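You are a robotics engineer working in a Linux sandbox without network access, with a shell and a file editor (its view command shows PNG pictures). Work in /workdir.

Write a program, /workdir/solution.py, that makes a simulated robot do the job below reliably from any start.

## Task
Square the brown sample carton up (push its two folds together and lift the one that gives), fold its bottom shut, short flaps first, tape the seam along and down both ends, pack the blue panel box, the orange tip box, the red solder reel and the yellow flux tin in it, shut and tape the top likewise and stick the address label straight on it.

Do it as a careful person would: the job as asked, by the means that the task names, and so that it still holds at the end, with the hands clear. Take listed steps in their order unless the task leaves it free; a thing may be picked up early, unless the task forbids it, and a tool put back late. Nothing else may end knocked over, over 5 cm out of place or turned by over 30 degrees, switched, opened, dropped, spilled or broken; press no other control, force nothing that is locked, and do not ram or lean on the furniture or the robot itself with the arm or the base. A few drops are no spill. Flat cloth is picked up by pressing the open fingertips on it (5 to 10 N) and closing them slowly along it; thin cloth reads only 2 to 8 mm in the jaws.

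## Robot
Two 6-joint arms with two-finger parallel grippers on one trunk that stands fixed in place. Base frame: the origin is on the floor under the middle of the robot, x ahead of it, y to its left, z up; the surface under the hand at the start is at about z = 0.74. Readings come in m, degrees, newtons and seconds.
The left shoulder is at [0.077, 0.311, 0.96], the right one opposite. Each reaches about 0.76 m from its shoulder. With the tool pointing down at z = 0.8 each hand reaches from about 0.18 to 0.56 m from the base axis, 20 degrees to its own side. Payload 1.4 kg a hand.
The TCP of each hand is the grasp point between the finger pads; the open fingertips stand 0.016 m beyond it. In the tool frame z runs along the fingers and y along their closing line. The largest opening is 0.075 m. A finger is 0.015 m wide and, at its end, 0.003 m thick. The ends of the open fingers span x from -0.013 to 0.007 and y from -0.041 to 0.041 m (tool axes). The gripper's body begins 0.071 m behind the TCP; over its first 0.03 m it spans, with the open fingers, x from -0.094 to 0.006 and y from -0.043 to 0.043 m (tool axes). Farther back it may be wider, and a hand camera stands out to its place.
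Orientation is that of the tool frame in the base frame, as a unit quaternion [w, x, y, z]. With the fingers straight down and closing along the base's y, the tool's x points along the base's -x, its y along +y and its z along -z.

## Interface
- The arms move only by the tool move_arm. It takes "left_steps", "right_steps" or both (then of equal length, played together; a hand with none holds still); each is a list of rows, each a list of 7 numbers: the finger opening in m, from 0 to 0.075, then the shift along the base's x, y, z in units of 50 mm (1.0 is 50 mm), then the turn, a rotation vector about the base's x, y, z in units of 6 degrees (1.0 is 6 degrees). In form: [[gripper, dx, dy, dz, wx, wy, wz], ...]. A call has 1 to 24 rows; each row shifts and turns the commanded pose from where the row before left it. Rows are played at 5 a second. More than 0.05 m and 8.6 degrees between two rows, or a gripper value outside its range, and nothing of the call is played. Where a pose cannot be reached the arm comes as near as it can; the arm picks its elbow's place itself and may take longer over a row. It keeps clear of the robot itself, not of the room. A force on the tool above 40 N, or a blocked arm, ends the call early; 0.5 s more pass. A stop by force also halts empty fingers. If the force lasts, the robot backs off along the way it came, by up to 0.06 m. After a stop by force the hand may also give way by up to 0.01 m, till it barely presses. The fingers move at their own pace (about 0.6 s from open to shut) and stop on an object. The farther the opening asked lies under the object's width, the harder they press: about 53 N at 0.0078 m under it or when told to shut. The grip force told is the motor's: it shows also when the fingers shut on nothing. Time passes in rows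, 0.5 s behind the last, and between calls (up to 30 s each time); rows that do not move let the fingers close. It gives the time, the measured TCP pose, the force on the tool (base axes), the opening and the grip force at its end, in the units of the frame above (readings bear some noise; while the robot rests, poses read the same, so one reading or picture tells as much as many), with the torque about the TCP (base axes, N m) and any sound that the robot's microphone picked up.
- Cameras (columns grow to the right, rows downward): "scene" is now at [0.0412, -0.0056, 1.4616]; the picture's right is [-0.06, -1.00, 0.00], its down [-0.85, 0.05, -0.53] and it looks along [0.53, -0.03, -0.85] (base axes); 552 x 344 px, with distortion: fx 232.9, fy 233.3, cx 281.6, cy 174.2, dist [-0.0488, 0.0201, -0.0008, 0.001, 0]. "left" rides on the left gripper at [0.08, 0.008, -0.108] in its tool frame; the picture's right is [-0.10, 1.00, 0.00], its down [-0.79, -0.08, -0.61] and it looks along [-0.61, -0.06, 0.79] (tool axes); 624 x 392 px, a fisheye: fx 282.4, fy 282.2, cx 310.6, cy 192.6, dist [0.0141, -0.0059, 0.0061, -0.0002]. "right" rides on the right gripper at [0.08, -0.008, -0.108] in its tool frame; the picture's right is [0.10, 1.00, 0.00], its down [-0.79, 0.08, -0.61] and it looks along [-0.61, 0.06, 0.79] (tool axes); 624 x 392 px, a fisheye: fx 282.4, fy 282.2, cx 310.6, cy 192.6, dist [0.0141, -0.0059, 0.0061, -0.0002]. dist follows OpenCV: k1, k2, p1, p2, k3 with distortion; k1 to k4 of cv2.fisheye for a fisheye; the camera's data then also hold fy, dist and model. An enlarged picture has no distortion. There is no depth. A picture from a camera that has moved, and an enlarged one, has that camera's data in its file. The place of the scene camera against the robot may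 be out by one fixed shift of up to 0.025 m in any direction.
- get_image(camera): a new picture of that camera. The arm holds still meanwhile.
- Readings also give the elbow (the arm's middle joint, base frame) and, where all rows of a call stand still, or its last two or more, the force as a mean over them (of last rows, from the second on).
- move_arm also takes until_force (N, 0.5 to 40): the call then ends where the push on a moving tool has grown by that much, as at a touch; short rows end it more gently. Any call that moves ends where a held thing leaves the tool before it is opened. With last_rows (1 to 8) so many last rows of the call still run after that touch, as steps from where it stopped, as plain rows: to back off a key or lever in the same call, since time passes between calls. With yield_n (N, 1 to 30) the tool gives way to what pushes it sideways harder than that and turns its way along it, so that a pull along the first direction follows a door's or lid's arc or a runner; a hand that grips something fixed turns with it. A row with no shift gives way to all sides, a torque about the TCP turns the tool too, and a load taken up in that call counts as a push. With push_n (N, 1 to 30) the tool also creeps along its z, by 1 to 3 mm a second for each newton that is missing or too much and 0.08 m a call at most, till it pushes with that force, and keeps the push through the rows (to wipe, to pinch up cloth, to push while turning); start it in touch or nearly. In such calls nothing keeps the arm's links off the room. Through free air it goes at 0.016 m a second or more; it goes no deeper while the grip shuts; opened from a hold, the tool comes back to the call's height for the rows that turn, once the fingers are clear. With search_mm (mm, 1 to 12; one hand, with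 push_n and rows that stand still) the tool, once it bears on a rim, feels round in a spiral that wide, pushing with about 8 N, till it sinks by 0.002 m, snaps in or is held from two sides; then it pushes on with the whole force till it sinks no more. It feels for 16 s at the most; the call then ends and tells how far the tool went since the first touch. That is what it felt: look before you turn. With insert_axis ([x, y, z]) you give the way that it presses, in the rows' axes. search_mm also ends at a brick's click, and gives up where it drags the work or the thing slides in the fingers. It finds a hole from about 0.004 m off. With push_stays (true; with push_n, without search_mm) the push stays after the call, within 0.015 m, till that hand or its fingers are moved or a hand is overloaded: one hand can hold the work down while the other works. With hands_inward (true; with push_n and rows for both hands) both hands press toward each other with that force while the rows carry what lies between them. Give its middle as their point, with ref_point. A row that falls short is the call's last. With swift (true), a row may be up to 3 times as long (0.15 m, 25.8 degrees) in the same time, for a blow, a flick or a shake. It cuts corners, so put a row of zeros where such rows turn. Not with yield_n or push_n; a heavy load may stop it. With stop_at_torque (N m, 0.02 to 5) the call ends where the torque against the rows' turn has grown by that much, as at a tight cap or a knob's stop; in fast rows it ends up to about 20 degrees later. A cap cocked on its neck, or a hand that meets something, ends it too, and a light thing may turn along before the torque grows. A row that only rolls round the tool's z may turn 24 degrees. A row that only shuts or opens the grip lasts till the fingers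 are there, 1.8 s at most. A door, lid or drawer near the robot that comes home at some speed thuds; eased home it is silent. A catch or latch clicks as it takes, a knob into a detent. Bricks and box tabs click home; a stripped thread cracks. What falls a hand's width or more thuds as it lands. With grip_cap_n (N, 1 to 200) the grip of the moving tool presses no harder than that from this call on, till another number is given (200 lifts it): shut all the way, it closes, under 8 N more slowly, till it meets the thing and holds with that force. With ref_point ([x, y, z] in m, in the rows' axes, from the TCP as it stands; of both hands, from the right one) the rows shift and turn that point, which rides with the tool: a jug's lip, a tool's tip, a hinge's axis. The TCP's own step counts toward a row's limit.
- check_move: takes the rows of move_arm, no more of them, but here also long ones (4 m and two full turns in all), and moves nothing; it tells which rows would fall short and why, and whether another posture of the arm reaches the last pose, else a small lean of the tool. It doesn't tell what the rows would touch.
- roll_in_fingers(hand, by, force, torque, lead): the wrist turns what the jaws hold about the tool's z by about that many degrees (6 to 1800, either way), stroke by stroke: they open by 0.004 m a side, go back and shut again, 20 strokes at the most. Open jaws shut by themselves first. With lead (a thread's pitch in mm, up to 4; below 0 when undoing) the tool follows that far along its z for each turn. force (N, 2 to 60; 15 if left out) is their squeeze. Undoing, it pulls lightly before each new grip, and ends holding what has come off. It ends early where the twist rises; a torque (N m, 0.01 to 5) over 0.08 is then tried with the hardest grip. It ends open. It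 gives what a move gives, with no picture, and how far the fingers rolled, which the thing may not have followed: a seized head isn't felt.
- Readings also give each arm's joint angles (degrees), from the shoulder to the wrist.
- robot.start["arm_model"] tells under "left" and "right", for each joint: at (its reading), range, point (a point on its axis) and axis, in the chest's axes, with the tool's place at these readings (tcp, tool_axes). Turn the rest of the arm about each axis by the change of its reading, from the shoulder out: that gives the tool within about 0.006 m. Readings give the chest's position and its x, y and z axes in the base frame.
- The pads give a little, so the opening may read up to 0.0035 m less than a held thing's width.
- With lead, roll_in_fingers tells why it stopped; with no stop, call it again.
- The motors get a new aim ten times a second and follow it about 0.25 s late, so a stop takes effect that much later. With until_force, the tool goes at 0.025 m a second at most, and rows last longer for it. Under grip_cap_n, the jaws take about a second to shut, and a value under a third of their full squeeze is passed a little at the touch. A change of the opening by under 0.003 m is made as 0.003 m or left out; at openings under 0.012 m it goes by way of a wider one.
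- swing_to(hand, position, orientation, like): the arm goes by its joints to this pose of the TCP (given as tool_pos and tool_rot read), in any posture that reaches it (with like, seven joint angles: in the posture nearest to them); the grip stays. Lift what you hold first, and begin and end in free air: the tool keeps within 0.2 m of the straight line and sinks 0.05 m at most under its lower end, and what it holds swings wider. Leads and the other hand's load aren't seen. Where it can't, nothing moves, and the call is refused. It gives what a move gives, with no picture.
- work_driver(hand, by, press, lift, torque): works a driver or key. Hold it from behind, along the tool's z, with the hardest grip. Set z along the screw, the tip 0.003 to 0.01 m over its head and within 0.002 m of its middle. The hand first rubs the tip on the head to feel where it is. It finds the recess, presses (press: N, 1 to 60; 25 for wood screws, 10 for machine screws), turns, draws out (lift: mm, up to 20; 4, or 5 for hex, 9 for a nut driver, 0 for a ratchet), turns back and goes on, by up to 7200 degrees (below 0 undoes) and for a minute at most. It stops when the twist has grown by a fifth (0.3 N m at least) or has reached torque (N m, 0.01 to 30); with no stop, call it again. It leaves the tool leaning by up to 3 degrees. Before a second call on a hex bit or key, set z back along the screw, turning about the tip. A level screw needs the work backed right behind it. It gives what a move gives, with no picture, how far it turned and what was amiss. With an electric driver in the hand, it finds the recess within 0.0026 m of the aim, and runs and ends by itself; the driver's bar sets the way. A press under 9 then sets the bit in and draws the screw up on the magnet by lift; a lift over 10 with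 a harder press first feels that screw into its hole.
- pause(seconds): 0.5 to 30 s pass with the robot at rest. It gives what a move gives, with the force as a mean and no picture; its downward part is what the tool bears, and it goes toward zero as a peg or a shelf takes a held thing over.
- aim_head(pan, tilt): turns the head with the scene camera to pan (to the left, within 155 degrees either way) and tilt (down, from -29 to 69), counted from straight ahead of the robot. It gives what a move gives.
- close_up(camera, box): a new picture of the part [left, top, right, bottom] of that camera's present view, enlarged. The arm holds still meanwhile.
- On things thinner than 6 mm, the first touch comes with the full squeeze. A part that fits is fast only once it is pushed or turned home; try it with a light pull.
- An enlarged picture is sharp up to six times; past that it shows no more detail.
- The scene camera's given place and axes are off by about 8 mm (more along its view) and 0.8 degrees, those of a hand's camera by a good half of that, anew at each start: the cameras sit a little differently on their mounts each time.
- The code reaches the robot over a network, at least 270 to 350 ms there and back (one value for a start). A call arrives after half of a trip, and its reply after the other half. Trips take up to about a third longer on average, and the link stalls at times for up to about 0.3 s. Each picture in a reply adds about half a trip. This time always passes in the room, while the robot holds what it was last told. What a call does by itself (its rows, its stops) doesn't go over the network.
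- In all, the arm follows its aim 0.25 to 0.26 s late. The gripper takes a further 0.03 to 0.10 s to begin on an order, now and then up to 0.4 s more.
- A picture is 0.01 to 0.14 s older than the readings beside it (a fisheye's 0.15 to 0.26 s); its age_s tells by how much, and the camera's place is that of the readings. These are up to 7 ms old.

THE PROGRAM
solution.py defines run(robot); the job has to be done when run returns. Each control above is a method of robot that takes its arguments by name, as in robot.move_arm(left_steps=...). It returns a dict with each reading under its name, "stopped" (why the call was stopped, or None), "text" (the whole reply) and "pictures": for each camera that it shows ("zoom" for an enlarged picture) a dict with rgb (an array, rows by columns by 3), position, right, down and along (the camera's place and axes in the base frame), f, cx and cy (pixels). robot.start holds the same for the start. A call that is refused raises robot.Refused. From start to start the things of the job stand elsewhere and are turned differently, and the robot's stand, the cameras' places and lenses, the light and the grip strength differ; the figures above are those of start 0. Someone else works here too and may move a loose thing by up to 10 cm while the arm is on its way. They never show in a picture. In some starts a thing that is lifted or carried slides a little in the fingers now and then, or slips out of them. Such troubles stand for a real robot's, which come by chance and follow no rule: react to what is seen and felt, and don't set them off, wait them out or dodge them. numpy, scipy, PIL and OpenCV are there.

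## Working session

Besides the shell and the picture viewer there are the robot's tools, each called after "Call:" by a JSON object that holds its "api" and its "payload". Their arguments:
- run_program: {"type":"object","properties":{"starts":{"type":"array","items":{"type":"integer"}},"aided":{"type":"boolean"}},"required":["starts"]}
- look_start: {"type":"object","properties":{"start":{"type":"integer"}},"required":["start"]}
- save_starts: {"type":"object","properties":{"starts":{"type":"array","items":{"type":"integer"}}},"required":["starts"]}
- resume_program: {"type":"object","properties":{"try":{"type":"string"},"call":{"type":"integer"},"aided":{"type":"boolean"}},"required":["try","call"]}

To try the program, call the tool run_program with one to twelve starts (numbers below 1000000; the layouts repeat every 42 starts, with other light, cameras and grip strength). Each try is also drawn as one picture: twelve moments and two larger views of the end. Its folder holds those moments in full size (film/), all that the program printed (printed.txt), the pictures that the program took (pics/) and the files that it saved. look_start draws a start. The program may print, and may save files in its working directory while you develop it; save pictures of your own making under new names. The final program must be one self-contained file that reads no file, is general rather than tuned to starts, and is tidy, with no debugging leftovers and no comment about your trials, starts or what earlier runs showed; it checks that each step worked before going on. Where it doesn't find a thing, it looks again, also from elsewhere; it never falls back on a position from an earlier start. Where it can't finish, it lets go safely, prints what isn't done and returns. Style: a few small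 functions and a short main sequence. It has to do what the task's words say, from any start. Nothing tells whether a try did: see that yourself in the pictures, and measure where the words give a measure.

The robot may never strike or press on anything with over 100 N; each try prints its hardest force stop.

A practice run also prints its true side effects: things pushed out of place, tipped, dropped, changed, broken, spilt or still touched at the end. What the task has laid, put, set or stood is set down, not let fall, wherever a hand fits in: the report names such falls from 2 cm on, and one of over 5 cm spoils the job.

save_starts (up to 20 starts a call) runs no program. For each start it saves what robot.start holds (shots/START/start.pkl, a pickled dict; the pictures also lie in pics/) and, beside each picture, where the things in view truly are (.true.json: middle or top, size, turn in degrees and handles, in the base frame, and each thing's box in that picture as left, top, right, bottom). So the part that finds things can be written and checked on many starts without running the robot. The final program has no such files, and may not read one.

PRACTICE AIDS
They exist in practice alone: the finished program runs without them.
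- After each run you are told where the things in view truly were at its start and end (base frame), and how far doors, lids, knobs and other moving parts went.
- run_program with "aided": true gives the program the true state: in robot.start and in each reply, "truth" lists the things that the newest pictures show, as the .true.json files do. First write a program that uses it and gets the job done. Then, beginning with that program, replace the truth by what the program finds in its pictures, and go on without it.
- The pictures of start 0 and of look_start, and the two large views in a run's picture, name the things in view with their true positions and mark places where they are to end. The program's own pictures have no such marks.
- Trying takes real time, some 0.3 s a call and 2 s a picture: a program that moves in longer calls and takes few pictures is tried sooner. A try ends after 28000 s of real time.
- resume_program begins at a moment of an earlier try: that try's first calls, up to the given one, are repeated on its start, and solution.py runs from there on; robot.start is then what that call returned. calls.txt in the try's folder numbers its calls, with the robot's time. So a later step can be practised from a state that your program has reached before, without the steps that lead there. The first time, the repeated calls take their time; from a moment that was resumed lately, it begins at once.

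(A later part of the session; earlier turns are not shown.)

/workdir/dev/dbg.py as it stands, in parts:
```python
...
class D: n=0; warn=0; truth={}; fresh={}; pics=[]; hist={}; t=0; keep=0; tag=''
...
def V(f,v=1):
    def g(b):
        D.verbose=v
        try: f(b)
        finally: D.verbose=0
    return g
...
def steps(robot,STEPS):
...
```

```bash
cd /workdir; dev/lg 102_start8 aside 40; dev/lg 102_start9 aside 24; ls runs/102_start8
```

```text
runs/102_start8
== aside call 56 t=92
#57 t=92 find carton (0.286,0.072,-104,0) m0.01 err 0,0,1 tilt 0 lw=2
#60 t=105 find carton (0.286,0.072,-104,0) m0.00 err 0,0,1 tilt 0 lw=2
#63 t=115 find carton (0.408,0.081,-85,0) m0.01 err -1,0,0 tilt 0 lw=2
#66 t=126 find carton (0.401,0.155,-86,2) m0.04 err -3,-1,0 tilt 0 lw=2
#103 t=219 find carton (0.414,0.053,-83,93) m0.01 err -1,0,0 tilt 0 lw=93
== square call 104 t=219
#109 t=233 find carton (0.415,0.053,-83,93) m0.01 err 0,0,0 tilt 0 lw=93
#119 t=258 find carton (0.374,-0.016,-84,2) m0.06 err 1,7,-1 tilt 90 lw=81
== stand call 120 t=258
#124 t=270 find carton (0.374,-0.016,-83,2) m0.07 err 1,7,0 tilt 90 lw=81
#130 t=280 find carton (0.388,-0.013,-90,2) m0.05 err 0,8,-1 tilt 90 lw=80
#133 t=291 find carton (0.388,-0.012,-89,2) m0.05 err 0,8,0 tilt 90 lw=80
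 no match carton m0.27
#164 t=327 find carton (0.596,-0.032,-171,8) m0.20 err 210,15,27 tilt 90 lw=35
 low comfort pinched -1.64
#167 t=340 find carton (0.595,-0.036,-169,40) m0.15 tilt 90
 no match carton m0.34
#180 t=363 find carton (0.340,-0.075,-171,-49) m0.23 err -7,7,-10 tilt 90 lw=40
 no match carton m0.28
 no match carton m0.28
#187 t=377 find carton (0.409,-0.079,-166,-60) m0.16 err 62,3,-5 tilt 90 lw=40
#190 t=383 find carton (0.364,-0.086,-165,-60) m0.23 err 79,-9,-4 tilt 90
 no match carton m0.28
 no match carton m0.29
#196 t=387 find carton (0.407,-0.079,-166,-60) m0.16 err 60,3,-5 tilt 90 lw=40
#199 t=392 find carton (0.365,-0.087,-163,-60) m0.23 err 80,-10,-2 tilt 90
_short
 fold(bench, -90, plan)
 bring(bench, yaw, .018 if bench.spots[CARTON].bend > -15 else .08)
 carry(bench, plan)
 near, *path, off, above = bench.approach(CARTON, lambda spot: plan(spot)[0])
<run_path>.Trouble: the carton does not stay in one place
real 414 sim 392 calls 199
runs/102_start9
== aside call 75 t=123
#76 t=123 find carton (0.412,-0.025,-90,0) m0.01 err 2,0,0 tilt 0 lw=2
#79 t=137 find carton (0.412,-0.025,-90,0) m0.01 err 2,0,0 tilt 0 lw=2
#82 t=144 find carton (0.408,-0.040,-75,0) m0.01 err 1,-1,0 tilt 0 lw=2
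#85 t=154 find carton (0.388,0.032,-75,2) m0.03 err 1,-1,0 tilt 0 lw=2
#122 t=251 find carton (0.416,-0.070,-75,94) m0.00 err 1,1,0 tilt 0 lw=92
== square call 123 t=251
#128 t=264 find carton (0.416,-0.073,-75,94) m0.00 err 1,-2,0 tilt 0 lw=92
#137 t=288 find carton (0.383,-0.025,-85,1) m0.05 err 2,2,0 tilt 90 lw=88
== stand call 138 t=288
#142 t=301 find carton (0.383,-0.025,-85,1) m0.05 err 2,2,0 tilt 90 lw=88
#148 t=311 find carton (0.392,-0.014,-90,2) m0.06 err 1,6,-1 tilt 90 lw=83
#151 t=322 find carton (0.392,-0.014,-90,2) m0.06 err 1,6,0 tilt 90 lw=83
 no match carton m0.83
 no match carton m0.56
 no match carton m0.31
 no match carton m0.27
#193 t=366 find carton (0.667,-0.033,-175,95) m0.23 err 273,-5,37 tilt 90 lw=34
 no match carton m0.26
 no match carton m0.52
 no match carton m0.32
#201 t=382 find carton (0.689,-0.015,-160,16) m0.25 err 331,-47,51 tilt 90 btf=-7
 low comfort pinched -0.25
 no match carton m0.27
calls.txt
film
film.png
log.txt
pics
pics.pkl
printed.txt
shot104.png
shot120.png
shot56.png
solution.py
state.pkl
```

```bash
cd /workdir; for s in 0 3 6 7 12; do dev/lg 102_start$s aside 200 | grep -E 'runs|find carton|==' | sed -n '1p;/== square/,/== long/p' ; done
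```

```text
runs/102_start0
== square call 123 t=255
#128 t=269 find carton (0.414,-0.126,-86,106) m0.02 err 4,-31,0 tilt 0 lw=93
#130 t=271 find carton (0.412,-0.119,-86,103) m0.02 err 2,-24,0 tilt 0 lw=93
#139 t=295 find carton (0.383,0.005,-87,4) m0.07 err 2,1,0 tilt 90 lw=88
== stand call 140 t=295
#144 t=307 find carton (0.382,0.005,-88,4) m0.07 err 1,1,-1 tilt 90 lw=88
#149 t=316 find carton (0.383,-0.016,-91,4) m0.07 err 1,2,-1 tilt 90 lw=87
#152 t=327 find carton (0.383,-0.016,-90,4) m0.08 err 1,2,-1 tilt 90 lw=87
#178 t=380 find carton (0.385,-0.017,-90,5) m0.04 err 3,4,0 tilt 90 lbf=94 lw=87 rbf=89
== short call 179 t=380
#184 t=396 find carton (0.385,-0.018,-90,4) m0.05 err 3,3,0 tilt 90 lbf=94 lw=87 rbf=89
#194 t=416 find carton (0.388,-0.022,-35,3) m0.14 err 3,2,0 tilt 90 lbf=94 lw=87 rbf=89
#197 t=427 find carton (0.388,-0.023,-35,2) m0.14 err 3,2,0 tilt 90 lbf=94 lw=87 rbf=89
#205 t=442 find carton (0.387,-0.020,-1,0) m0.15 err 1,1,0 tilt 90 lbf=94 lw=87 rbf=89
#208 t=448 find carton (0.387,-0.021,-2,0) m0.15 err 2,0,0 tilt 90 lbf=94 lw=87 rbf=89
#230 t=496 find carton (0.387,-0.023,-1,58) m0.05 err 1,2,0 tilt 90 bbf=53 fbf=49 lbf=93 lw=87 rbf=89
== long call 231 t=496
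runs/102_start3
== square call 97 t=211
#102 t=224 find carton (0.422,-0.034,-85,95) m0.00 err -1,-4,0 tilt 0 lw=93
#112 t=249 find carton (0.378,-0.016,-84,1) m0.07 err 0,1,0 tilt 90 lw=88
== stand call 113 t=249
#116 t=259 find carton (0.378,-0.017,-84,1) m0.07 err 0,1,0 tilt 90 lw=88
#122 t=270 find carton (0.389,-0.017,-90,1) m0.05 err 0,1,0 tilt 90 lw=87
#125 t=281 find carton (0.389,-0.017,-90,1) m0.05 err 0,1,0 tilt 90 lw=87
#152 t=334 find carton (0.388,-0.016,-89,0) m0.02 err 0,2,0 tilt 90 lbf=90 lw=87 rbf=86
== short call 153 t=334
#157 t=348 find carton (0.388,-0.017,-90,-1) m0.03 err 0,1,0 tilt 90 lbf=90 lw=87 rbf=86
#165 t=366 find carton (0.388,-0.022,-35,-0) m0.11 err 0,0,0 tilt 90 lbf=90 lw=87 rbf=86
#168 t=375 find carton (0.388,-0.022,-35,-0) m0.11 err 0,0,0 tilt 90 lbf=90 lw=87 rbf=86
#175 t=389 find carton (0.391,-0.021,-5,0) m0.13 err -1,-1,0 tilt 90 lbf=90 lw=87 rbf=86
#178 t=396 find carton (0.391,-0.021,-5,0) m0.13 err -1,-1,0 tilt 90 lbf=90 lw=87 rbf=86
#201 t=444 find carton (0.392,-0.024,-5,52) m0.02 err -1,0,0 tilt 90 bbf=53 fbf=53 lbf=90 lw=87 rbf=88
== long call 202 t=444
runs/102_start6
== square call 97 t=208
#102 t=220 find carton (0.364,-0.112,-88,96) m0.01 err -1,-6,0 tilt 0 lw=93
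#111 t=243 find carton (0.305,-0.009,-96,2) m0.15 err 1,2,-1 tilt 90 lw=87
== stand call 112 t=243
#116 t=254 find carton (0.306,-0.008,-96,2) m0.15 err 1,2,0 tilt 90 lw=87
#121 t=264 find carton (0.319,-0.018,-90,2) m0.12 err 1,3,-1 tilt 90 lw=87
#124 t=274 find carton (0.319,-0.018,-90,2) m0.12 err 1,3,0 tilt 90 lw=87
#149 t=324 find carton (0.319,-0.017,-89,2) m0.06 err 1,3,0 tilt 90 lbf=88 lw=87 rbf=89
== short call 150 t=324
#154 t=338 find carton (0.319,-0.019,-89,2) m0.06 err 1,2,0 tilt 90 lbf=88 lw=87 rbf=89
#162 t=354 find carton (0.315,-0.027,-35,-1) m0.15 err -1,0,0 tilt 90 lbf=88 lw=87 rbf=89
#165 t=366 find carton (0.315,-0.027,-35,-1) m0.15 err -1,0,0 tilt 90 lbf=88 lw=87 rbf=89
#170 t=377 find carton (0.318,-0.019,0,0) m0.16 err -2,1,0 tilt 90 lbf=88 lw=87 rbf=89
#173 t=384 find carton (0.318,-0.019,-0,0) m0.16 err -1,1,0 tilt 90 lbf=88 lw=87 rbf=89
#193 t=427 find carton (0.318,-0.019,-0,58) m0.02 err 0,1,0 tilt 90 bbf=53 fbf=51 lbf=89 lw=87 rbf=89
== long call 194 t=427
runs/102_start7
== square call 200 t=425
#204 t=436 find carton (0.414,-0.162,-87,98) m0.01 err 0,-6,0 tilt 0 lw=93
#215 t=464 find carton (0.392,-0.024,-81,4) m0.07 err 3,3,0 tilt 90 lw=88
== stand call 216 t=464
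#219 t=475 find carton (0.391,-0.024,-82,4) m0.07 err 2,2,0 tilt 90 lw=88
#226 t=486 find carton (0.384,-0.018,-90,3) m0.06 err 2,1,0 tilt 90 lw=88
#229 t=498 find carton (0.384,-0.018,-90,3) m0.06 err 2,1,0 tilt 90 lw=88
#255 t=551 find carton (0.386,-0.013,-89,6) m0.03 err 4,2,0 tilt 90 lbf=90 lw=88 rbf=97
== short call 256 t=551
#261 t=566 find carton (0.386,-0.013,-89,4) m0.04 err 4,2,0 tilt 90 lbf=90 lw=88 rbf=97
#269 t=585 find carton (0.388,-0.024,-35,4) m0.12 err 4,1,0 tilt 90 lbf=90 lw=87 rbf=97
#272 t=595 find carton (0.387,-0.024,-34,3) m0.12 err 3,1,0 tilt 90 lbf=90 lw=87 rbf=97
#279 t=609 find carton (0.380,-0.021,-0,2) m0.14 err 2,0,0 tilt 90 lbf=90 lw=87 rbf=97
#282 t=616 find carton (0.380,-0.021,-0,2) m0.14 err 2,0,0 tilt 90 lbf=90 lw=87 rbf=97
#304 t=663 find carton (0.380,-0.012,0,62) m0.05 err 6,2,0 tilt 90 bbf=53 fbf=53 lbf=90 lw=87 rbf=97
== long call 305 t=663
runs/102_start12
== square call 98 t=210
#102 t=222 find carton (0.419,-0.106,-88,98) m0.02 err 2,-7,0 tilt 0 lw=93
#112 t=248 find carton (0.385,-0.019,-98,2) m0.04 err 5,5,0 tilt 90 lw=88
== stand call 113 t=248
#117 t=260 find carton (0.385,-0.019,-98,2) m0.04 err 5,5,0 tilt 90 lw=88
#122 t=270 find carton (0.392,-0.015,-89,2) m0.04 err 5,7,1 tilt 90 lw=88
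#125 t=281 find carton (0.392,-0.015,-89,2) m0.04 err 5,7,1 tilt 90 lw=88
#152 t=335 find carton (0.391,-0.013,-90,-2) m0.02 err 4,5,0 tilt 90 lbf=91 lw=88 rbf=100
== short call 153 t=335
#157 t=348 find carton (0.391,-0.013,-90,-1) m0.04 err 4,5,0 tilt 90 lbf=91 lw=88 rbf=100
#163 t=365 find carton (0.401,-0.028,-33,-0) m0.11 err 8,0,1 tilt 90 lbf=91 lw=87 rbf=99
#166 t=376 find carton (0.401,-0.027,-33,1) m0.10 err 8,1,1 tilt 90 lbf=91 lw=87 rbf=99
#172 t=389 find carton (0.380,-0.020,0,1) m0.12 err 5,3,0 tilt 90 lbf=91 lw=87 rbf=99
#175 t=396 find carton (0.381,-0.020,0,2) m0.13 err 6,4,0 tilt 90 lbf=91 lw=87 rbf=99
#196 t=442 find carton (0.381,-0.019,0,56) m0.04 err 6,4,0 tilt 90 bbf=53 fbf=53 lbf=91 lw=87 rbf=99
== long call 197 t=442
```

```bash
cd /workdir; cat > dev/y1.py <<'E'
def run(robot):
    D.split=1
    steps(robot,[('square',0),('stand',V(stand_up,2)),('short',V(fold_short,2))])
E
dev/res "102_start9:stand 102_start8:square" dev/y1.py
```

```text
runs/102_start9 stand call 138
runs/102_start8 square call 104
18:52:56
```

Call:
{"api": "resume_program", "payload": {"try": "102_start9", "call": 138, "aided": true}}

```text
start 9: the program ran to its end; ended at 427 s after 121 calls; force stops 0; side effects: none; picture: runs/103_start9/film.png
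truly, at the start (base frame, m): blue panel box middle [0.586, 0.061, 0.759], turned -110.0 degrees; brown sample carton inside top [0.368, 0.05, 0.818], turned -90.0 degrees; orange tip box middle [0.47, -0.479, 0.752], turned -31.0 degrees; red solder reel middle [0.484, 0.419, 0.756], turned 13.0 degrees; yellow flux tin middle [0.362, -0.455, 0.755], turned -89.0 degrees; address label middle [0.348, 0.285, 0.815], turned -90.0 degrees; brown sample carton left bottom flap middle [0.328, 0.085, 0.748], turned to 0.0 degrees (shut 90.0, open 0.0); brown sample carton front bottom flap middle [0.324, 0.05, 0.742], turned to 0.0 degrees (shut 90.0, open 0.0); red tape gun middle [0.419, -0.306, 0.769], turned 10.0 degrees; brown sample carton left wall middle [0.41, 0.085, 0.748], turned to 2.0 degrees (shut 90.0, open 0.0); label feeder middle [0.381, 0.285, 0.777], turned -90.0 degrees; brown sample carton back bottom flap middle [0.324, -0.1, 0.751], turned to 0.0 degrees (shut 90.0, open 0.0); brown sample carton left top flap middle [0.492, 0.085, 0.748], turned to 0.0 degrees (shut 90.0, open 0.0); brown sample carton front top flap middle [0.496, 0.05, 0.742], turned to 0.0 degrees (shut 90.0, open 0.0); brown sample carton back wall middle [0.41, -0.1, 0.751], turned to 178.0 degrees (shut 90.0, open 0.0); brown sample carton right bottom flap middle [0.328, -0.135, 0.744], turned to -0.0 degrees (shut 90.0, open 0.0)
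truly, at the end (base frame, m): brown sample carton middle [0.315, -0.032, 0.864], turned -33.0 degrees; blue panel box middle [0.571, 0.257, 0.759], turned -90.0 degrees; brown sample carton inside top [0.357, 0.032, 0.906], turned -33.0 degrees; orange tip box middle [0.47, -0.479, 0.752], turned -31.0 degrees; red solder reel middle [0.484, 0.419, 0.756], turned 13.0 degrees; yellow flux tin middle [0.362, -0.455, 0.755], turned -89.0 degrees; address label middle [0.348, 0.285, 0.815], turned -90.0 degrees; red tape gun middle [0.284, -0.373, 0.769], turned 52.0 degrees; label feeder middle [0.381, 0.285, 0.777], turned -90.0 degrees; brown sample carton front bottom flap middle [0.315, -0.032, 0.95], turned to 0.1 degrees (shut 90.0, open 0.0); brown sample carton left bottom flap middle [0.299, 0.032, 0.946], turned to 1.4 degrees (shut 90.0, open 0.0); brown sample carton right bottom flap middle [0.483, -0.089, 0.946], turned to 1.3 degrees (shut 90.0, open 0.0); brown sample carton left wall middle [0.298, 0.033, 0.864], turned to 34.3 degrees (shut 90.0, open 0.0); brown sample carton right wall middle [0.484, -0.09, 0.864], turned to 34.3 degrees (shut 90.0, open 0.0); brown sample carton left top flap middle [0.298, 0.033, 0.781], turned to -0.0 degrees (shut 90.0, open 0.0); brown sample carton front top flap middle [0.314, -0.033, 0.778], turned to -1.0 degrees (shut 90.0, open 0.0)
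truly, parts that move: brown sample carton left bottom flap turns from 90 (shut) to 0 (open) degrees: 0 at the start, 0 to 5 on the way, 1.4 at the end; brown sample carton front bottom flap turns from 90 (shut) to 0 (open) degrees: 0 at the start, -4.3 to 0.1 on the way, 0.1 at the end; brown sample carton left wall turns from 90 (shut) to 0 (open) degrees: 2 at the start, 2 to 135 on the way, 34.3 at the end; brown sample carton back bottom flap turns from 90 (shut) to 0 (open) degrees: 0 at the start, -5.3 to 0 on the way, -0.7 at the end; brown sample carton left top flap turns from 90 (shut) to 0 (open) degrees: 0 at the start, 0 to 0 on the way, -0 at the end; brown sample carton front top flap turns from 90 (shut) to 0 (open) degrees: 0 at the start, -1 to 3 on the way, -1 at the end; brown sample carton back wall turns from 90 (shut) to 0 (open) degrees: 178 at the start, 45 to 178 on the way, 145.7 at the end; brown sample carton right bottom flap turns from 90 (shut) to 0 (open) degrees: -0 at the start, -0 to 5.2 on the way, 1.3 at the end
```

```bash
cd /workdir; dev/lg 103 - 60
```

```text
runs/103_start9
#142 t=301 find carton (0.382,-0.025,-85,1) m0.05 err 1,2,0 tilt 90 lw=88
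#144 L [1 3 1] [4 0 1] w0 R [0 -1 0] [0 0 2] w0 [304 -33] -85.0 90 lw=88
#146 L [1 -3 3] [-1 7 0] w0 R [-2 5 4] [4 -7 0] w0 [304 -25] -84.0 90 lw=85
#148 L [-2 -4 0] [0 7 0] w0 R [-2 4 1] [5 -6 0] w0 [305 -24] -84.0 90 lw=84
#150 L [-3 -5 0] [-2 5 -1] w0 R [-2 3 0] [1 -6 0] w0 [306 -21] -85.0 90 lw=82
#152 L [-4 -5 0] [-1 5 -1] w0 R [-2 4 0] [2 -5 0] w0 [307 -18] -85.0 90 lw=81
#154 L [-4 -4 0] [-3 5 0] w0 R [-3 4 0] [2 -5 -1] w0 [309 -14] -86.0 90 lw=80
#156 L [-4 -4 0] [-2 6 -1] w0 R [-2 4 0] [-4 -4 -1] w0 [311 -11] -87.0 90 lw=79
#158 L [-4 -5 0] [-3 6 -1] w0 R [-1 4 1] [5 -6 1] w0 [313 -10] -88.0 90 lw=79
#160 L [-4 -5 0] [-2 4 0] w0 R [-1 4 0] [2 -4 0] w0 [313 -10] -88.0 90 lw=79
#162 L [1 1 -2] [0 0 0] w0 R [-1 1 -1] [0 -1 0] w0 [314 -9] -88.0 90 lw=79
#164 L [0 1 -5] [0 0 -1] w0 R [-2 2 -4] [1 0 0] w0 [314 -9] -88.0 90 lw=79
#165 t=320 find carton (0.391,-0.011,-90,2) m0.08 err 1,9,-1 tilt 90 lw=79
#168 t=332 find carton (0.391,-0.011,-90,2) m0.08 err 1,9,-1 tilt 90 lw=79
#170 L [1 2 -2] [2 0 2] w0 R [-1 0 -1] [1 -1 1] w0 [314 -9] -88.0 90 lw=79
#172 L [-2 1 -1] [-4 1 -2] w0 R [-1 -1 0] [2 -2 1] w0 [316 -4] -87.0 90 lw=79
#174 L [0 4 0] [-2 2 -2] w0 R [-1 -2 -1] [-2 -1 0] w0 [317 -2] -86.0 90 lbf=2 lw=79 rbf=3
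#176 L [1 4 -2] [-3 2 0] w0 R [-1 -3 -1] [1 -2 0] w0 [325 -4] -72.0 90 lbf=4 lw=66 rbf=4
#178 L [0 -1 1] [-2 1 1] w0 R [3 -1 1] [2 -2 1] w0 [320 -4] -60.0 90 lbf=4 lw=53 rbf=4
#180 L [0 -2 3] [1 2 1] w0 R [0 2 0] [-1 -1 0] w0 [321 -4] -51.0 90 lbf=3 lw=43 rbf=3
#182 L [-1 0 0] [-4 2 -2] w0 R [2 2 5] [0 -2 2] w0 [319 1] -48.0 90 lbf=3 lw=37 rbf=3
#184 L [-1 0 1] [-1 2 0] w0 R [1 0 1] [0 -1 1] w0 [318 6] -47.0 90 lbf=3 lw=32 rbf=2
#186 L [1 0 3] [-1 2 1] w0 R [-1 0 -1] [3 0 1] w0 [321 11] -46.0 90 lbf=2 lw=27 rbf=2
#188 L [1 -2 3] [4 1 2] w0 R [2 0 2] [-3 -3 1] w0 [321 13] -45.0 90 lbf=3 lw=24 rbf=3
#190 L [-1 0 2] [0 3 2] w0 R [3 1 3] [-1 -3 3] w0 [321 17] -44.0 90 bbf=-2 lbf=3 lw=20 rbf=3
#192 L [-1 0 3] [-5 4 3] w0 R [5 1 4] [1 -4 3] w0 [324 20] -44.0 90 bbf=-2 fbf=-2 lbf=3 lw=17 rbf=3
#194 L [-2 -1 3] [-2 3 5] w0 R [5 1 2] [0 -2 3] w0 [324 20] -44.0 90 bbf=-2 fbf=-2 lbf=3 lw=17 rbf=3
#196 L [-1 -4 6] [-3 4 7] w0 R [6 2 7] [1 -2 6] w0 [327 25] -45.0 90 bbf=-2 btf=-2 fbf=-2 lbf=3 lw=14 rbf=3
#198 L [-1 -3 6] [-5 6 7] w0 R [7 3 6] [2 -4 7] w0 [327 25] -45.0 90 bbf=-2 btf=-2 fbf=-2 lbf=3 lw=14 rbf=3
#200 L [-1 -3 5] [-3 6 9] w0 R [7 2 5] [5 -4 9] w0 [327 25] -45.0 90 bbf=-2 btf=-2 fbf=-2 lbf=3 lw=13 rbf=3
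#202 L [-1 -2 4] [-4 6 10] w0 R [6 2 4] [3 -5 8] w0 [327 25] -45.0 90 bbf=-2 btf=-2 fbf=-2 lbf=3 lw=13 rbf=3
#204 L [0 -5 4] [-3 5 12] w0 R [4 1 5] [1 -6 7] w0 [330 28] -47.0 90 bbf=-3 btf=-3 fbf=-3 lbf=4 lw=11 rbf=4
#206 L [1 -3 1] [-8 6 10] w0 R [4 1 3] [6 -5 10] w0 [330 29] -47.0 90 bbf=-3 btf=-3 fbf=-3 lbf=4 lw=11 rbf=4
#208 L [1 -2 9] [-5 7 15] w0 R [6 3 10] [4 -8 11] w0 [331 30] -47.0 90 bbf=-3 btf=-3 fbf=-3 lbf=4 lw=11 rbf=4
#210 L [1 -2 9] [-8 10 15] w0 R [7 3 9] [4 -8 13] w0 [332 31] -47.0 90 bbf=-4 btf=-3 fbf=-3 lbf=4 lw=10 rbf=4
#212 L [0 -2 9] [-10 9 16] w0 R [8 3 9] [5 -9 15] w0 [333 32] -47.0 90 bbf=-4 btf=-4 fbf=-3 lbf=4 lw=9 rbf=4
#214 L [0 -4 8] [-6 11 16] w0 R [9 4 8] [5 -7 16] w0 [333 33] -47.0 90 bbf=-4 btf=-5 fbf=-4 lbf=4 lw=8 rbf=5
#216 L [-4 3 17] [-10 13 20] w0 R [20 1 17] [5 -9 18] w0 [339 39] -47.0 91 bbf=-5 btf=-13 fbf=-4 lbf=4 lw=2 rbf=5
#218 L [-4 2 17] [-10 15 21] w0 R [19 1 17] [5 -11 20] w0 [339 39] -47.0 91 bbf=-5 btf=-13 fbf=-4 lbf=4 lw=2 rbf=5
#220 L [-4 2 17] [-9 15 21] w0 R [19 3 17] [4 -11 18] w0 [339 39] -47.0 91 bbf=-5 btf=-14 fbf=-4 lbf=4 lw=2 rbf=5
#222 L [-4 2 17] [-11 17 22] w0 R [19 3 17] [5 -11 19] w0 [339 39] -47.0 91 bbf=-5 btf=-14 fbf=-4 lbf=4 lw=2 rbf=5
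#224 L [-1 14 28] [-8 17 26] w0 R [22 -1 26] [5 -13 23] w0 [340 39] -47.0 93 bbf=-5 btf=-16 fbf=-3 lbf=4 lw=2 rbf=5
#226 L [-1 15 29] [-8 18 23] w0 R [25 0 30] [2 -12 20] w0 [340 39] -47.0 93 bbf=-5 btf=-16 fbf=-3 lbf=4 lw=2 rbf=5
#228 L [-1 14 31] [-6 18 22] w0 R [26 1 31] [2 -12 20] w0 [340 39] -47.0 94 bbf=-5 btf=-17 fbf=-3 lbf=4 lw=2 rbf=5
#231 L [2 2 7] [0 2 3] w0 R [4 -1 4] [3 -1 3] w0 [342 41] -47.0 92 bbf=-5 btf=-10 fbf=-3 lbf=4 lw=2 rbf=5
#233 L [0 3 -3] [-2 0 -1] w0 R [-1 1 -5] [-1 0 -1] w0 [315 -32] -33.0 90 btf=-5 lw=34
 no match carton m0.90
 no match carton m0.68
 no match carton m0.32
 no match carton m0.32
#239 t=388 find carton (0.666,-0.035,-175,62) m0.24 err 275,-7,38 tilt 90 btf=-5 lw=34
 no match carton m0.28
 no match carton m0.53
 no match carton m0.34
 no match carton m0.28
 no match carton m0.28
 no match carton m0.53
 no match carton m0.34
 no match carton m0.27
 no match carton m0.28
```

```bash
cd /workdir; cat > dev/y1.py <<'E'
class Stop(Exception): pass
def run(robot):
    D.split=1
    steps(robot,[('square',0),('stand',V(stand_up,2))])
E
dev/res "102_start8:square" dev/y1.py
```

```text
runs/102_start8 square call 104
19:02:57
```

Call:
{"api": "resume_program", "payload": {"try": "102_start8", "call": 104, "aided": true}}

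```text
start 8: the program ran to its end; ended at 275 s after 42 calls; force stops 0; side effects: none; picture: runs/104_start8/film.png
truly, at the start (base frame, m): blue panel box middle [0.54, 0.332, 0.759], turned -57.0 degrees; brown sample carton inside top [0.267, 0.156, 0.818], turned -106.0 degrees; orange tip box middle [0.258, -0.423, 0.752], turned -114.0 degrees; red solder reel middle [0.389, 0.353, 0.756], turned -101.0 degrees; yellow flux tin middle [0.466, -0.479, 0.755], turned 55.0 degrees; address label middle [0.235, 0.345, 0.815], turned -88.0 degrees; brown sample carton left wall middle [0.317, 0.178, 0.748], turned to 2.0 degrees (shut 90.0, open 0.0); red tape gun middle [0.319, -0.256, 0.769], turned 10.0 degrees; label feeder middle [0.268, 0.346, 0.777], turned -88.0 degrees; brown sample carton left bottom flap middle [0.237, 0.201, 0.748], turned to 0.0 degrees (shut 90.0, open 0.0); brown sample carton left top flap middle [0.396, 0.156, 0.748], turned to 0.0 degrees (shut 90.0, open 0.0); brown sample carton front bottom flap middle [0.224, 0.168, 0.742], turned to 0.0 degrees (shut 90.0, open 0.0); brown sample carton front top flap middle [0.39, 0.121, 0.742], turned to 0.0 degrees (shut 90.0, open 0.0); brown sample carton back wall middle [0.266, 0.0, 0.751], turned to 178.0 degrees (shut 90.0, open 0.0); brown sample carton back bottom flap middle [0.183, 0.024, 0.751], turned to 0.0 degrees (shut 90.0, open 0.0); brown sample carton back top flap middle [0.349, -0.023, 0.751], turned to 0.0 degrees (shut 90.0, open 0.0)
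truly, at the end (base frame, m): brown sample carton middle [0.296, -0.025, 0.864], turned -84.0 degrees; blue panel box middle [0.54, 0.332, 0.759], turned -57.0 degrees; brown sample carton inside top [0.372, -0.017, 0.906], turned -84.0 degrees; orange tip box middle [0.258, -0.423, 0.752], turned -114.0 degrees; red solder reel middle [0.389, 0.353, 0.756], turned -101.0 degrees; yellow flux tin middle [0.466, -0.479, 0.755], turned 55.0 degrees; address label middle [0.235, 0.345, 0.815], turned -88.0 degrees; brown sample carton back bottom flap middle [0.449, -0.024, 0.95], turned to -0.1 degrees (shut 90.0, open 0.0); brown sample carton back wall middle [0.449, -0.024, 0.864], turned to 95.7 degrees (shut 90.0, open 0.0); brown sample carton left bottom flap middle [0.361, 0.087, 0.946], turned to -0.0 degrees (shut 90.0, open 0.0); brown sample carton right bottom flap middle [0.384, -0.136, 0.946], turned to 0.0 degrees (shut 90.0, open 0.0); brown sample carton front bottom flap middle [0.296, -0.025, 0.95], turned to 0.0 degrees (shut 90.0, open 0.0); brown sample carton left wall middle [0.361, 0.087, 0.864], turned to 84.3 degrees (shut 90.0, open 0.0); brown sample carton right wall middle [0.384, -0.136, 0.864], turned to 84.3 degrees (shut 90.0, open 0.0); brown sample carton back top flap middle [0.449, -0.024, 0.778], turned to 0.4 degrees (shut 90.0, open 0.0); brown sample carton left top flap middle [0.361, 0.086, 0.782], turned to 0.3 degrees (shut 90.0, open 0.0)
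truly, parts that move: brown sample carton left wall turns from 90 (shut) to 0 (open) degrees: 2 at the start, 2 to 135 on the way, 84.3 at the end; brown sample carton left bottom flap turns from 90 (shut) to 0 (open) degrees: 0 at the start, 0 to 0 on the way, -0 at the end; brown sample carton left top flap turns from 90 (shut) to 0 (open) degrees: 0 at the start, 0 to 0.3 on the way, 0.3 at the end; brown sample carton front bottom flap turns from 90 (shut) to 0 (open) degrees: 0 at the start, 0 to 0 on the way, 0 at the end; brown sample carton front top flap turns from 90 (shut) to 0 (open) degrees: 0 at the start, 0 to 0.1 on the way, 0.1 at the end; brown sample carton back wall turns from 90 (shut) to 0 (open) degrees: 178 at the start, 45 to 178 on the way, 95.7 at the end; brown sample carton back bottom flap turns from 90 (shut) to 0 (open) degrees: 0 at the start, -9.6 to 4.1 on the way, -0.1 at the end; brown sample carton back top flap turns from 90 (shut) to 0 (open) degrees: 0 at the start, 0 to 0.4 on the way, 0.4 at the end
```

```bash
cd /workdir; dev/lg 104 - 40;  cat > dev/y1.py <<'E'
def run(robot):
    D.split=1
    steps(robot,[('stand',0),('short',V(fold_short,2))])
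E
dev/res "102_start3:stand" dev/y1.py
```

```text
runs/104_start8
#109 t=233 find carton (0.415,0.053,-83,93) m0.01 tilt None lw=93
#111 L [0 2 -1] [-1 0 2] w74 [0 0] None None lw=93
#113 L [-1 1 -4] [0 0 -2] w60 [417 54] -83.0 6 lw=92
#115 L [-1 -1 -4] [0 0 -2] w39 [421 56] -83.0 15 lw=91
#117 L [-1 -1 -2] [-2 0 0] w21 [425 57] -84.0 23 lw=91
#119 L [-1 1 -1] [-2 2 0] w2 [427 56] -82.0 27 lw=89
#122 L [4 -1 6] [1 -1 0] w2 [412 55] -82.0 16 bbf=-9 lw=89
#124 L [-4 1 -7] [-1 1 -2] w2 [421 55] -82.0 28 lw=89
#126 L [-3 1 -6] [-2 0 -4] w2 [389 41] -83.0 39 lw=89
#128 L [-5 1 -6] [-3 2 -3] w2 [359 26] -85.0 49 lw=89
#130 L [-4 1 -4] [3 -4 1] w2 [334 12] -86.0 60 lw=89
#132 L [-2 1 -1] [-4 4 -3] w2 [316 2] -87.0 69 lw=87
#134 L [-1 2 2] [-5 3 -2] w2 [293 -6] -89.0 80 lw=85
#136 L [6 2 7] [7 -4 4] w2 [294 -5] -89.0 82 bbf=4 lw=84
#138 L [-4 -1 3] [-2 0 -1] w14 [283 -8] -91.0 90 lw=84
#140 L [-4 -1 3] [-4 2 -1] w35 [296 -25] -84.0 90 lw=84
#142 L [-1 0 -2] [1 -1 0] w35 [296 -25] -84.0 90 lw=84
#145 L [0 -2 -8] [3 -1 1] w40 [296 -25] -84.0 90 lw=84
#146 t=274 find carton (0.374,-0.021,-86,2) m0.06 err 2,3,-1 tilt 90 lw=84
== stand call 146 t=274
real 60 sim 274 calls 146
runs/102_start3 stand call 113
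19:08:13
```

Call:
{"api": "resume_program", "payload": {"try": "102_start3", "call": 113, "aided": true}}

```text
start 3: the program ran to its end; ended at 361 s after 85 calls; force stops 0; side effects: none; picture: runs/105_start3/film.png
truly, at the start (base frame, m): blue panel box middle [0.69, 0.201, 0.759], turned 168.0 degrees; brown sample carton inside top [0.418, 0.1, 0.818], turned -90.0 degrees; orange tip box middle [0.687, -0.369, 0.752], turned -111.0 degrees; red solder reel middle [0.642, 0.086, 0.756], turned 136.0 degrees; yellow flux tin middle [0.596, -0.426, 0.755], turned 62.0 degrees; address label middle [0.398, 0.335, 0.815], turned -90.0 degrees; brown sample carton left bottom flap middle [0.378, 0.135, 0.748], turned to 0.0 degrees (shut 90.0, open 0.0); brown sample carton front bottom flap middle [0.374, 0.1, 0.742], turned to 0.0 degrees (shut 90.0, open 0.0); brown sample carton left wall middle [0.46, 0.135, 0.748], turned to 2.0 degrees (shut 90.0, open 0.0); label feeder middle [0.431, 0.335, 0.777], turned -90.0 degrees; red tape gun middle [0.469, -0.256, 0.769], turned 10.0 degrees; brown sample carton back bottom flap middle [0.374, -0.05, 0.751], turned to 0.0 degrees (shut 90.0, open 0.0); brown sample carton left top flap middle [0.542, 0.135, 0.748], turned to 0.0 degrees (shut 90.0, open 0.0); brown sample carton right bottom flap middle [0.378, -0.085, 0.744], turned to -0.0 degrees (shut 90.0, open 0.0); brown sample carton back wall middle [0.46, -0.05, 0.751], turned to 178.0 degrees (shut 90.0, open 0.0); brown sample carton front top flap middle [0.546, 0.1, 0.742], turned to 0.0 degrees (shut 90.0, open 0.0)
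truly, at the end (base frame, m): brown sample carton middle [0.312, -0.017, 0.864], turned -90.0 degrees; blue panel box middle [0.69, 0.201, 0.759], turned 168.0 degrees; brown sample carton inside top [0.389, -0.017, 0.906], turned -90.0 degrees; orange tip box middle [0.687, -0.369, 0.752], turned -111.0 degrees; red solder reel middle [0.642, 0.086, 0.756], turned 136.0 degrees; yellow flux tin middle [0.596, -0.426, 0.755], turned 62.0 degrees; address label middle [0.398, 0.335, 0.815], turned -90.0 degrees; brown sample carton right bottom flap middle [0.39, -0.093, 0.911], turned to 86.3 degrees (shut 90.0, open 0.0); brown sample carton left bottom flap middle [0.389, 0.055, 0.908], turned to 90.3 degrees (shut 90.0, open 0.0); brown sample carton left wall middle [0.39, 0.093, 0.864], turned to 88.6 degrees (shut 90.0, open 0.0); brown sample carton right wall middle [0.389, -0.131, 0.864], turned to 88.6 degrees (shut 90.0, open 0.0); brown sample carton back bottom flap middle [0.466, -0.021, 0.95], turned to 0.1 degrees (shut 90.0, open 0.0); brown sample carton front bottom flap middle [0.312, -0.017, 0.95], turned to 0.0 degrees (shut 90.0, open 0.0); brown sample carton back wall middle [0.466, -0.021, 0.864], turned to 91.4 degrees (shut 90.0, open 0.0); brown sample carton left top flap middle [0.39, 0.093, 0.782], turned to -0.0 degrees (shut 90.0, open 0.0); brown sample carton right top flap middle [0.389, -0.131, 0.782], turned to 0.0 degrees (shut 90.0, open 0.0)
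truly, parts that move: brown sample carton left bottom flap turns from 90 (shut) to 0 (open) degrees: 0 at the start, 0 to 148.5 on the way, 90.3 at the end; brown sample carton front bottom flap turns from 90 (shut) to 0 (open) degrees: 0 at the start, 0 to 0.1 on the way, 0 at the end; brown sample carton left wall turns from 90 (shut) to 0 (open) degrees: 2 at the start, 2 to 135 on the way, 88.6 at the end; brown sample carton back bottom flap turns from 90 (shut) to 0 (open) degrees: 0 at the start, -1.7 to 0.5 on the way, 0.1 at the end; brown sample carton left top flap turns from 90 (shut) to 0 (open) degrees: 0 at the start, 0 to 0 on the way, -0 at the end; brown sample carton right bottom flap turns from 90 (shut) to 0 (open) degrees: -0 at the start, -0 to 142.4 on the way, 86.3 at the end; brown sample carton back wall turns from 90 (shut) to 0 (open) degrees: 178 at the start, 45 to 178 on the way, 91.4 at the end; brown sample carton front top flap turns from 90 (shut) to 0 (open) degrees: 0 at the start, 0 to 2.3 on the way, 1.3 at the end
```

```bash
cd /workdir; dev/lg 105 - 44
```

```text
runs/105_start3
#116 t=259 find carton (0.378,-0.017,-84,1) m0.07 err 0,1,0 tilt 90 lw=88
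#118 L [2 0 3] [0 -1 1] w0 R [0 -1 2] [1 0 1] w0 [301 -24] -84.0 90 lw=88
#120 L [0 -3 5] [-4 5 1] w0 R [-1 4 5] [4 -6 3] w0 [302 -22] -84.0 90 lw=88
#122 L [-3 -3 1] [-2 6 0] w0 R [-1 4 1] [2 -6 0] w0 [302 -22] -84.0 90 lw=88
#124 L [-4 -3 2] [-3 6 0] w0 R [0 4 1] [5 -6 0] w0 [304 -21] -85.0 90 lw=88
#126 L [-5 -2 2] [-3 6 1] w0 R [0 5 1] [2 -6 -1] w0 [305 -21] -85.0 90 lw=88
#128 L [-6 -2 2] [1 2 2] w0 R [0 4 1] [6 -4 0] w0 [306 -20] -86.0 90 lw=88
#130 L [-7 -3 1] [-5 6 -1] w0 R [1 5 1] [5 -5 0] w0 [308 -20] -87.0 90 lw=88
#132 L [-8 -2 1] [-4 6 0] w0 R [1 5 0] [2 -5 1] w0 [309 -19] -88.0 90 lw=88
#134 L [-8 -2 1] [-2 6 0] w0 R [1 5 0] [0 -5 0] w0 [309 -19] -88.0 90 lw=88
#136 L [1 -3 1] [-3 6 1] w0 R [1 4 0] [0 -6 0] w0 [313 -17] -90.0 90 lw=88
#138 L [0 -2 -2] [-4 0 -1] w0 R [-1 1 -1] [-1 2 0] w0 [313 -17] -90.0 90 lw=88
#140 L [2 0 -3] [0 0 -1] w0 R [-2 0 -5] [-1 0 0] w0 [313 -17] -90.0 90 lw=88
#141 t=282 find carton (0.390,-0.018,-90,1) m0.05 err 0,1,0 tilt 90 lw=88
#144 t=293 find carton (0.390,-0.018,-91,1) m0.05 err 0,1,0 tilt 90 lw=88
#146 L [2 1 2] [1 0 1] w0 R [-1 1 -1] [0 -1 1] w0 [313 -17] -90.0 90 lw=88
#148 L [0 -1 1] [1 0 1] w0 R [-2 -1 1] [-2 0 0] w0 [313 -17] -90.0 90 lw=88
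#150 L [1 4 -1] [4 2 1] w0 R [0 -5 -1] [1 -2 0] w0 [313 -15] -90.0 90 lbf=3 lw=88 rbf=4
#152 L [0 8 -2] [0 4 0] w0 R [2 -8 -2] [-4 -2 -1] w0 [313 -15] -90.0 90 lbf=8 lw=88 rbf=10
#154 L [0 6 -4] [-2 4 0] w0 R [1 -4 -1] [-1 -4 0] w0 [313 -15] -90.0 90 lbf=11 lw=88 rbf=13
#156 L [1 3 -1] [-2 5 -1] w0 R [1 -3 0] [2 -5 3] w0 [313 -15] -90.0 90 lbf=13 lw=88 rbf=14
#158 L [1 1 3] [0 5 3] w0 R [1 -1 1] [-2 -6 -1] w0 [313 -15] -90.0 90 lbf=24 lw=88 rbf=25
#160 L [1 0 1] [3 4 3] w0 R [1 -1 -1] [0 -5 1] w0 [312 -15] -90.0 90 lbf=37 lw=88 rbf=37
#162 L [0 1 -1] [0 4 1] w0 R [-1 -1 -2] [1 -6 2] w0 [312 -15] -90.0 90 lbf=47 lw=88 rbf=46
#164 L [-1 4 0] [2 6 4] w0 R [-1 -3 0] [0 -6 2] w0 [311 -15] -90.0 90 lbf=55 lw=88 rbf=53
#166 L [-1 -3 2] [0 5 2] w0 R [-1 6 4] [0 -4 3] w0 [312 -16] -90.0 90 lbf=67 lw=88 rbf=64
#168 L [-1 -4 2] [-1 3 2] w0 R [0 7 4] [1 -4 2] w0 [311 -16] -90.0 90 lbf=67 lw=88 rbf=64
#170 L [-1 -5 2] [-2 3 1] w0 R [0 7 4] [0 -1 3] w0 [312 -16] -90.0 90 lbf=68 lw=88 rbf=65
#172 L [0 -5 1] [0 3 3] w0 R [0 6 3] [0 -1 2] w0 [312 -16] -90.0 90 lbf=68 lw=88 rbf=65
#174 L [0 -3 4] [-1 2 4] w0 R [1 5 6] [1 -1 4] w0 [312 -16] -90.0 90 lbf=74 lw=88 rbf=71
#176 L [0 -3 3] [-2 1 3] w0 R [2 5 3] [-4 -1 2] w0 [312 -16] -90.0 90 lbf=75 lw=88 rbf=73
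#178 L [0 -2 2] [0 2 4] w0 R [2 3 2] [1 0 4] w0 [312 -16] -90.0 90 lbf=86 lw=88 rbf=83
#180 L [3 -5 3] [-5 2 3] w0 R [2 1 1] [2 0 4] w0 [312 -17] -90.0 90 lbf=96 lw=88 rbf=92
#182 L [2 -5 1] [-2 0 3] w0 R [-1 -1 -3] [0 0 4] w0 [312 -17] -90.0 90 lbf=97 lw=88 rbf=97
#184 L [0 -2 3] [-1 -2 4] w0 R [-1 -1 1] [0 0 3] w0 [312 -17] -90.0 90 lbf=105 lw=88 rbf=104
#186 L [-2 -4 1] [0 -1 3] w0 R [-2 1 0] [3 2 2] w0 [312 -17] -90.0 90 lbf=116 lw=88 rbf=113
#188 L [0 -1 -2] [1 -2 3] w0 R [0 1 -2] [-4 1 1] w0 [312 -17] -90.0 90 lbf=129 lw=88 rbf=124
#190 L [0 -1 -1] [-2 -1 1] w0 R [0 0 -2] [-2 0 1] w0 [312 -17] -90.0 90 lbf=138 lw=88 rbf=134
#192 L [0 0 -1] [-2 -1 1] w0 R [0 0 -1] [-1 0 1] w0 [312 -17] -90.0 90 lbf=148 lw=88 rbf=142
#195 L [1 -5 3] [4 -4 1] w0 R [2 5 1] [4 3 1] w0 [312 -17] -90.0 90 lbf=144 lw=88 rbf=139
#197 L [0 -1 -3] [-2 1 -2] w0 R [-3 2 -4] [-1 1 -1] w0 [312 -17] -90.0 90 lbf=90 lw=88 rbf=86
#198 t=360 find carton (0.389,-0.018,-90,0) m0.02 err -1,1,0 tilt 90 lbf=90 lw=88 rbf=86
== short call 198 t=360
real 144 sim 360 calls 198
```

```bash
cd /workdir; dev/lg 102_start2 aside 24; for s in 0 7 6; do dev/lg 102_start$s tape 22; done
```

```text
runs/102_start2
== aside call 50 t=79
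#51 t=79 find carton (0.466,-0.003,-106,0) m0.03 err 1,4,1 tilt 0
#54 t=93 find carton (0.466,-0.003,-106,0) m0.02 err 1,4,1 tilt 0 lw=2
#57 t=102 find carton (0.426,-0.039,-88,0) m0.02 err 1,2,0 tilt 0 lw=2
#60 t=112 find carton (0.423,0.032,-88,2) m0.06 err -1,-2,0 tilt 0 lw=2
#98 t=206 find carton (0.419,-0.072,-0,34) m0.02 err -9,1,89 tilt 0 lw=93
 no match carton m0.37
#103 t=216 find carton (0.452,-0.122,-47,111) m0.13 err -43,34,3 tilt 1 bbf=5 lw=135
#107 t=233 find carton (0.461,-0.167,-45,100) m0.03 err 2,1,0 tilt 0 lw=95
#110 t=237 find carton (0.462,-0.168,-46,100) m0.05 err 3,0,0 tilt 0 lw=95
 ! 125 move_arm ["left hand out of reach: row 7 (row 7: the arm would meet the robot's body; short by 0.013 m and 2.0 degrees)"]
#142 t=316 find carton (0.465,-0.171,-46,98) m0.05 err 3,0,0 tilt 0 lw=93
== square call 143 t=316
 low comfort stand_up -0.19
#148 t=329 find carton (0.456,-0.180,-47,90) m0.06 err -1,-7,-1 tilt 5 bbf=5 fbf=5 lw=84
 low comfort stand_up -0.19
#151 t=332 find carton (0.456,-0.179,-48,89) m0.06 err -1,-6,-2 tilt 6 bbf=2 fbf=5 lw=83
#160 t=345 find carton (0.454,-0.164,-47,73) m0.05 err -4,-6,3 tilt 0 lw=61
 low comfort stand_up -0.19
#167 t=365 find carton (0.454,-0.164,-48,73) m0.05 err -4,-6,1 tilt 0 lw=61
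#176 t=378 find carton (0.468,-0.164,-45,74) m0.05 err -4,-6,2 tilt 0 lw=61
 low comfort stand_up -0.19
#182 t=395 find carton (0.471,-0.162,-46,74) m0.06 err -1,-4,2 tilt 0 lw=61
#191 t=407 find carton (0.480,-0.162,-43,74) m0.06 err -1,-3,2 tilt 0 lw=61
runs/102_start0
== tape call 467 t=936
#470 t=945 find carton (0.391,-0.018,-40,90) m0.03 err 2,1,0 tilt 90 bbf=90 fbf=90 lbf=93 lw=90 rbf=91
#479 t=964 find carton (0.389,-0.019,-88,88) m0.03 err 2,1,0 tilt 90 bbf=90 fbf=90 lbf=93 lw=90 rbf=90
#482 t=970 find carton (0.389,-0.019,-89,88) m0.03 err 2,1,0 tilt 90 bbf=90 lbf=93 lw=90 rbf=90
#491 t=992 find carton (0.296,-0.015,-89,0) m0.03 err -42,2,0 tilt 0 bbf=90 lbf=92 lw=90 rbf=90
 low comfort pinched 0.11
#494 t=1002 find carton (0.297,-0.016,-88,0) m0.03 err -41,1,0 tilt 0 lbf=92 lw=90 rbf=90
#505 t=1027 find carton (0.363,-0.022,-82,8) m0.01 err -44,-4,0 tilt 0 bbf=90 lbf=92 lw=90 rbf=89
== over call 506 t=1027
#509 t=1033 find carton (0.363,-0.022,-82,8) m0.01 err -44,-4,0 tilt 0 lbf=92 lw=90 rbf=89
#515 t=1043 find carton (0.382,-0.018,-89,6) m0.01 err -45,2,0 tilt 0 lbf=92 lw=90 rbf=89
#519 t=1056 find carton (0.384,-0.018,-89,6) m0.01 err -43,2,0 tilt 0 bbf=90 lbf=92 lw=90 rbf=89
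 no match carton m0.35
#551 t=1112 find carton (0.417,-0.121,-7,17) m0.03 err -47,5,-89 tilt 90 bbf=89 fbf=89 rbf=89
#554 t=1122 find box (0.619,0.377,-14,0) m0.18 err 0,-1,0
 no match blue panel box m0.00
 no match blue panel box m0.00
#565 t=1137 find box (0.604,0.301,-14,0) m0.17 err -1,-1,1
 hand sees blue [7 0] 0 m0.08
#578 t=1164 find carton (0.291,-0.201,26,17) m0.09 err -52,-53,89 tilt 90 bbf=89 fbf=89 lbf=92 rbf=89
 ! 584 move_arm ['stopped in row 5 (left hand): the arm was blocked (hand on something outside)']
 ! 586 move_arm ['heard: thud']
runs/102_start7
== tape call 479 t=996
#482 t=1006 find carton (0.381,-0.029,-38,90) m0.03 err 2,-1,0 tilt 90 bbf=90 fbf=90 lbf=90 lw=88 rbf=97
#490 t=1025 find carton (0.404,-0.015,-85,80) m0.03 err 1,2,0 tilt 90 bbf=90 fbf=90 lbf=90 lw=88 rbf=97
#493 t=1031 find carton (0.404,-0.015,-85,80) m0.03 err 1,2,0 tilt 90 bbf=90 fbf=90 lbf=90 lw=88 rbf=97
#499 t=1041 find carton (0.386,-0.019,-89,88) m0.03 err 2,1,0 tilt 90 bbf=90 fbf=90 lbf=90 lw=88 rbf=97
#502 t=1049 find carton (0.385,-0.019,-89,78) m0.03 err 1,1,0 tilt 90 bbf=90 lbf=90 lw=88 rbf=97
#513 t=1074 find carton (0.324,-0.008,-85,0) m0.03 tilt None bbf=89 fbf=90 lbf=89 lw=88 rbf=95
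 low comfort pinched 0.17
#516 t=1084 find carton (0.330,-0.010,-85,0) m0.05 tilt None lbf=89 lw=88 rbf=95
#527 t=1108 find carton (0.424,0.014,-91,0) m0.05 err -31,10,6 tilt 14 btf=5 lbf=89 lw=87 rbf=95 rtf=-2
== over call 528 t=1108
#531 t=1116 find carton (0.409,-0.001,-99,6) m0.02 tilt None bbf=89 fbf=90 lbf=89 lw=87 rbf=95
#534 t=1120 find carton (0.408,-0.001,-99,6) m0.01 tilt None bbf=89 lbf=89 lw=87 rbf=95
#540 t=1131 find carton (0.385,-0.017,-91,6) m0.01 tilt None bbf=89 lbf=89 lw=87 rbf=95
#544 t=1145 find carton (0.387,-0.017,-91,6) m0.01 tilt None bbf=89 fbf=90 lbf=89 lw=87 rbf=95
 no match carton m0.33
#585 t=1211 find carton (0.425,-0.092,-16,15) m0.04 err -46,10,89 tilt 92 bbf=89 fbf=90 rbf=95
#588 t=1222 find box (0.650,0.260,-155,0) m0.10 err -3,-2,0
 hand sees blue [3 7] 1 m0.08
#600 t=1247 find carton (0.402,-0.114,-22,93) m0.04 err -44,15,89 tilt 92 bbf=89 fbf=90 lbf=89 rbf=95
 ! 604 move_arm ['stopped in row 8 (left hand): the arm was blocked (hand on something outside)']
 ! 606 move_arm ['heard: thud']
runs/102_start6
== tape call 358 t=735
#361 t=744 find carton (0.318,-0.022,-36,85) m0.02 err 0,1,0 tilt 90 bbf=90 fbf=90 lbf=89 lw=87 rbf=89
#369 t=760 find carton (0.337,-0.018,-85,77) m0.02 err -1,2,0 tilt 90 bbf=90 fbf=90 lbf=89 lw=87 rbf=89
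#372 t=765 find carton (0.337,-0.018,-84,76) m0.02 err -1,2,0 tilt 90 bbf=90 fbf=90 lbf=89 lw=87 rbf=89
#378 t=775 find carton (0.321,-0.019,-88,74) m0.02 err -1,2,0 tilt 90 bbf=90 fbf=90 lbf=89 lw=87 rbf=89
 low comfort pinched 0.24
#381 t=781 find carton (0.321,-0.018,-88,74) m0.02 err -1,2,0 tilt 90 bbf=90 fbf=90 lbf=89 lw=87 rbf=89
#391 t=804 find carton (0.314,-0.021,-87,0) m0.02 err -38,2,0 tilt 0 bbf=90 fbf=90 lbf=89 lw=87
#394 t=812 find carton (0.314,-0.020,-87,0) m0.02 err -38,2,0 tilt 0 bbf=90 lbf=89 lw=87
#404 t=835 find carton (0.372,-0.036,-65,13) m0.02 err -41,-19,0 tilt 0 bbf=89 lbf=89 lw=87
== over call 405 t=835
#408 t=841 find carton (0.372,-0.036,-65,13) m0.02 err -41,-18,0 tilt 0 bbf=89 fbf=90 lbf=89 lw=87
#415 t=854 find carton (0.317,-0.017,-89,5) m0.01 err -45,4,0 tilt 0 bbf=89 fbf=90 lbf=89 lw=87
#419 t=867 find carton (0.317,-0.017,-89,6) m0.01 err -45,4,0 tilt 0 bbf=89 fbf=90 lbf=89 lw=87
 ! 446 move_arm ['stopped in row 1 (right hand): the force on the tool passed its limit at 45 N']
#449 t=900 find carton (0.333,-0.032,-93,6) m0.01 err -46,8,0 tilt 0 bbf=89 lbf=89 lw=87
#454 t=913 find carton (0.333,-0.032,-93,5) m0.01 err -46,8,0 tilt 0 bbf=89 fbf=89 lbf=89 lw=87
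#459 t=922 find carton (0.322,-0.017,-91,6) m0.01 err -45,5,0 tilt 0 bbf=89 fbf=89 lbf=89 lw=87
#464 t=937 find carton (0.322,-0.017,-91,6) m0.01 err -45,5,0 tilt 0 bbf=89 fbf=89 lbf=89 lw=87
 ! 490 move_arm ['stopped in row 1 (right hand): the force on the tool passed its limit at 42 N']
#493 t=969 find carton (0.335,-0.028,-96,6) m0.01 err -45,9,0 tilt 0 bbf=89 lbf=89 lw=87
#498 t=982 find carton (0.335,-0.028,-96,5) m0.01 err -45,9,0 tilt 0 bbf=89 fbf=89 lbf=89 lw=87
```

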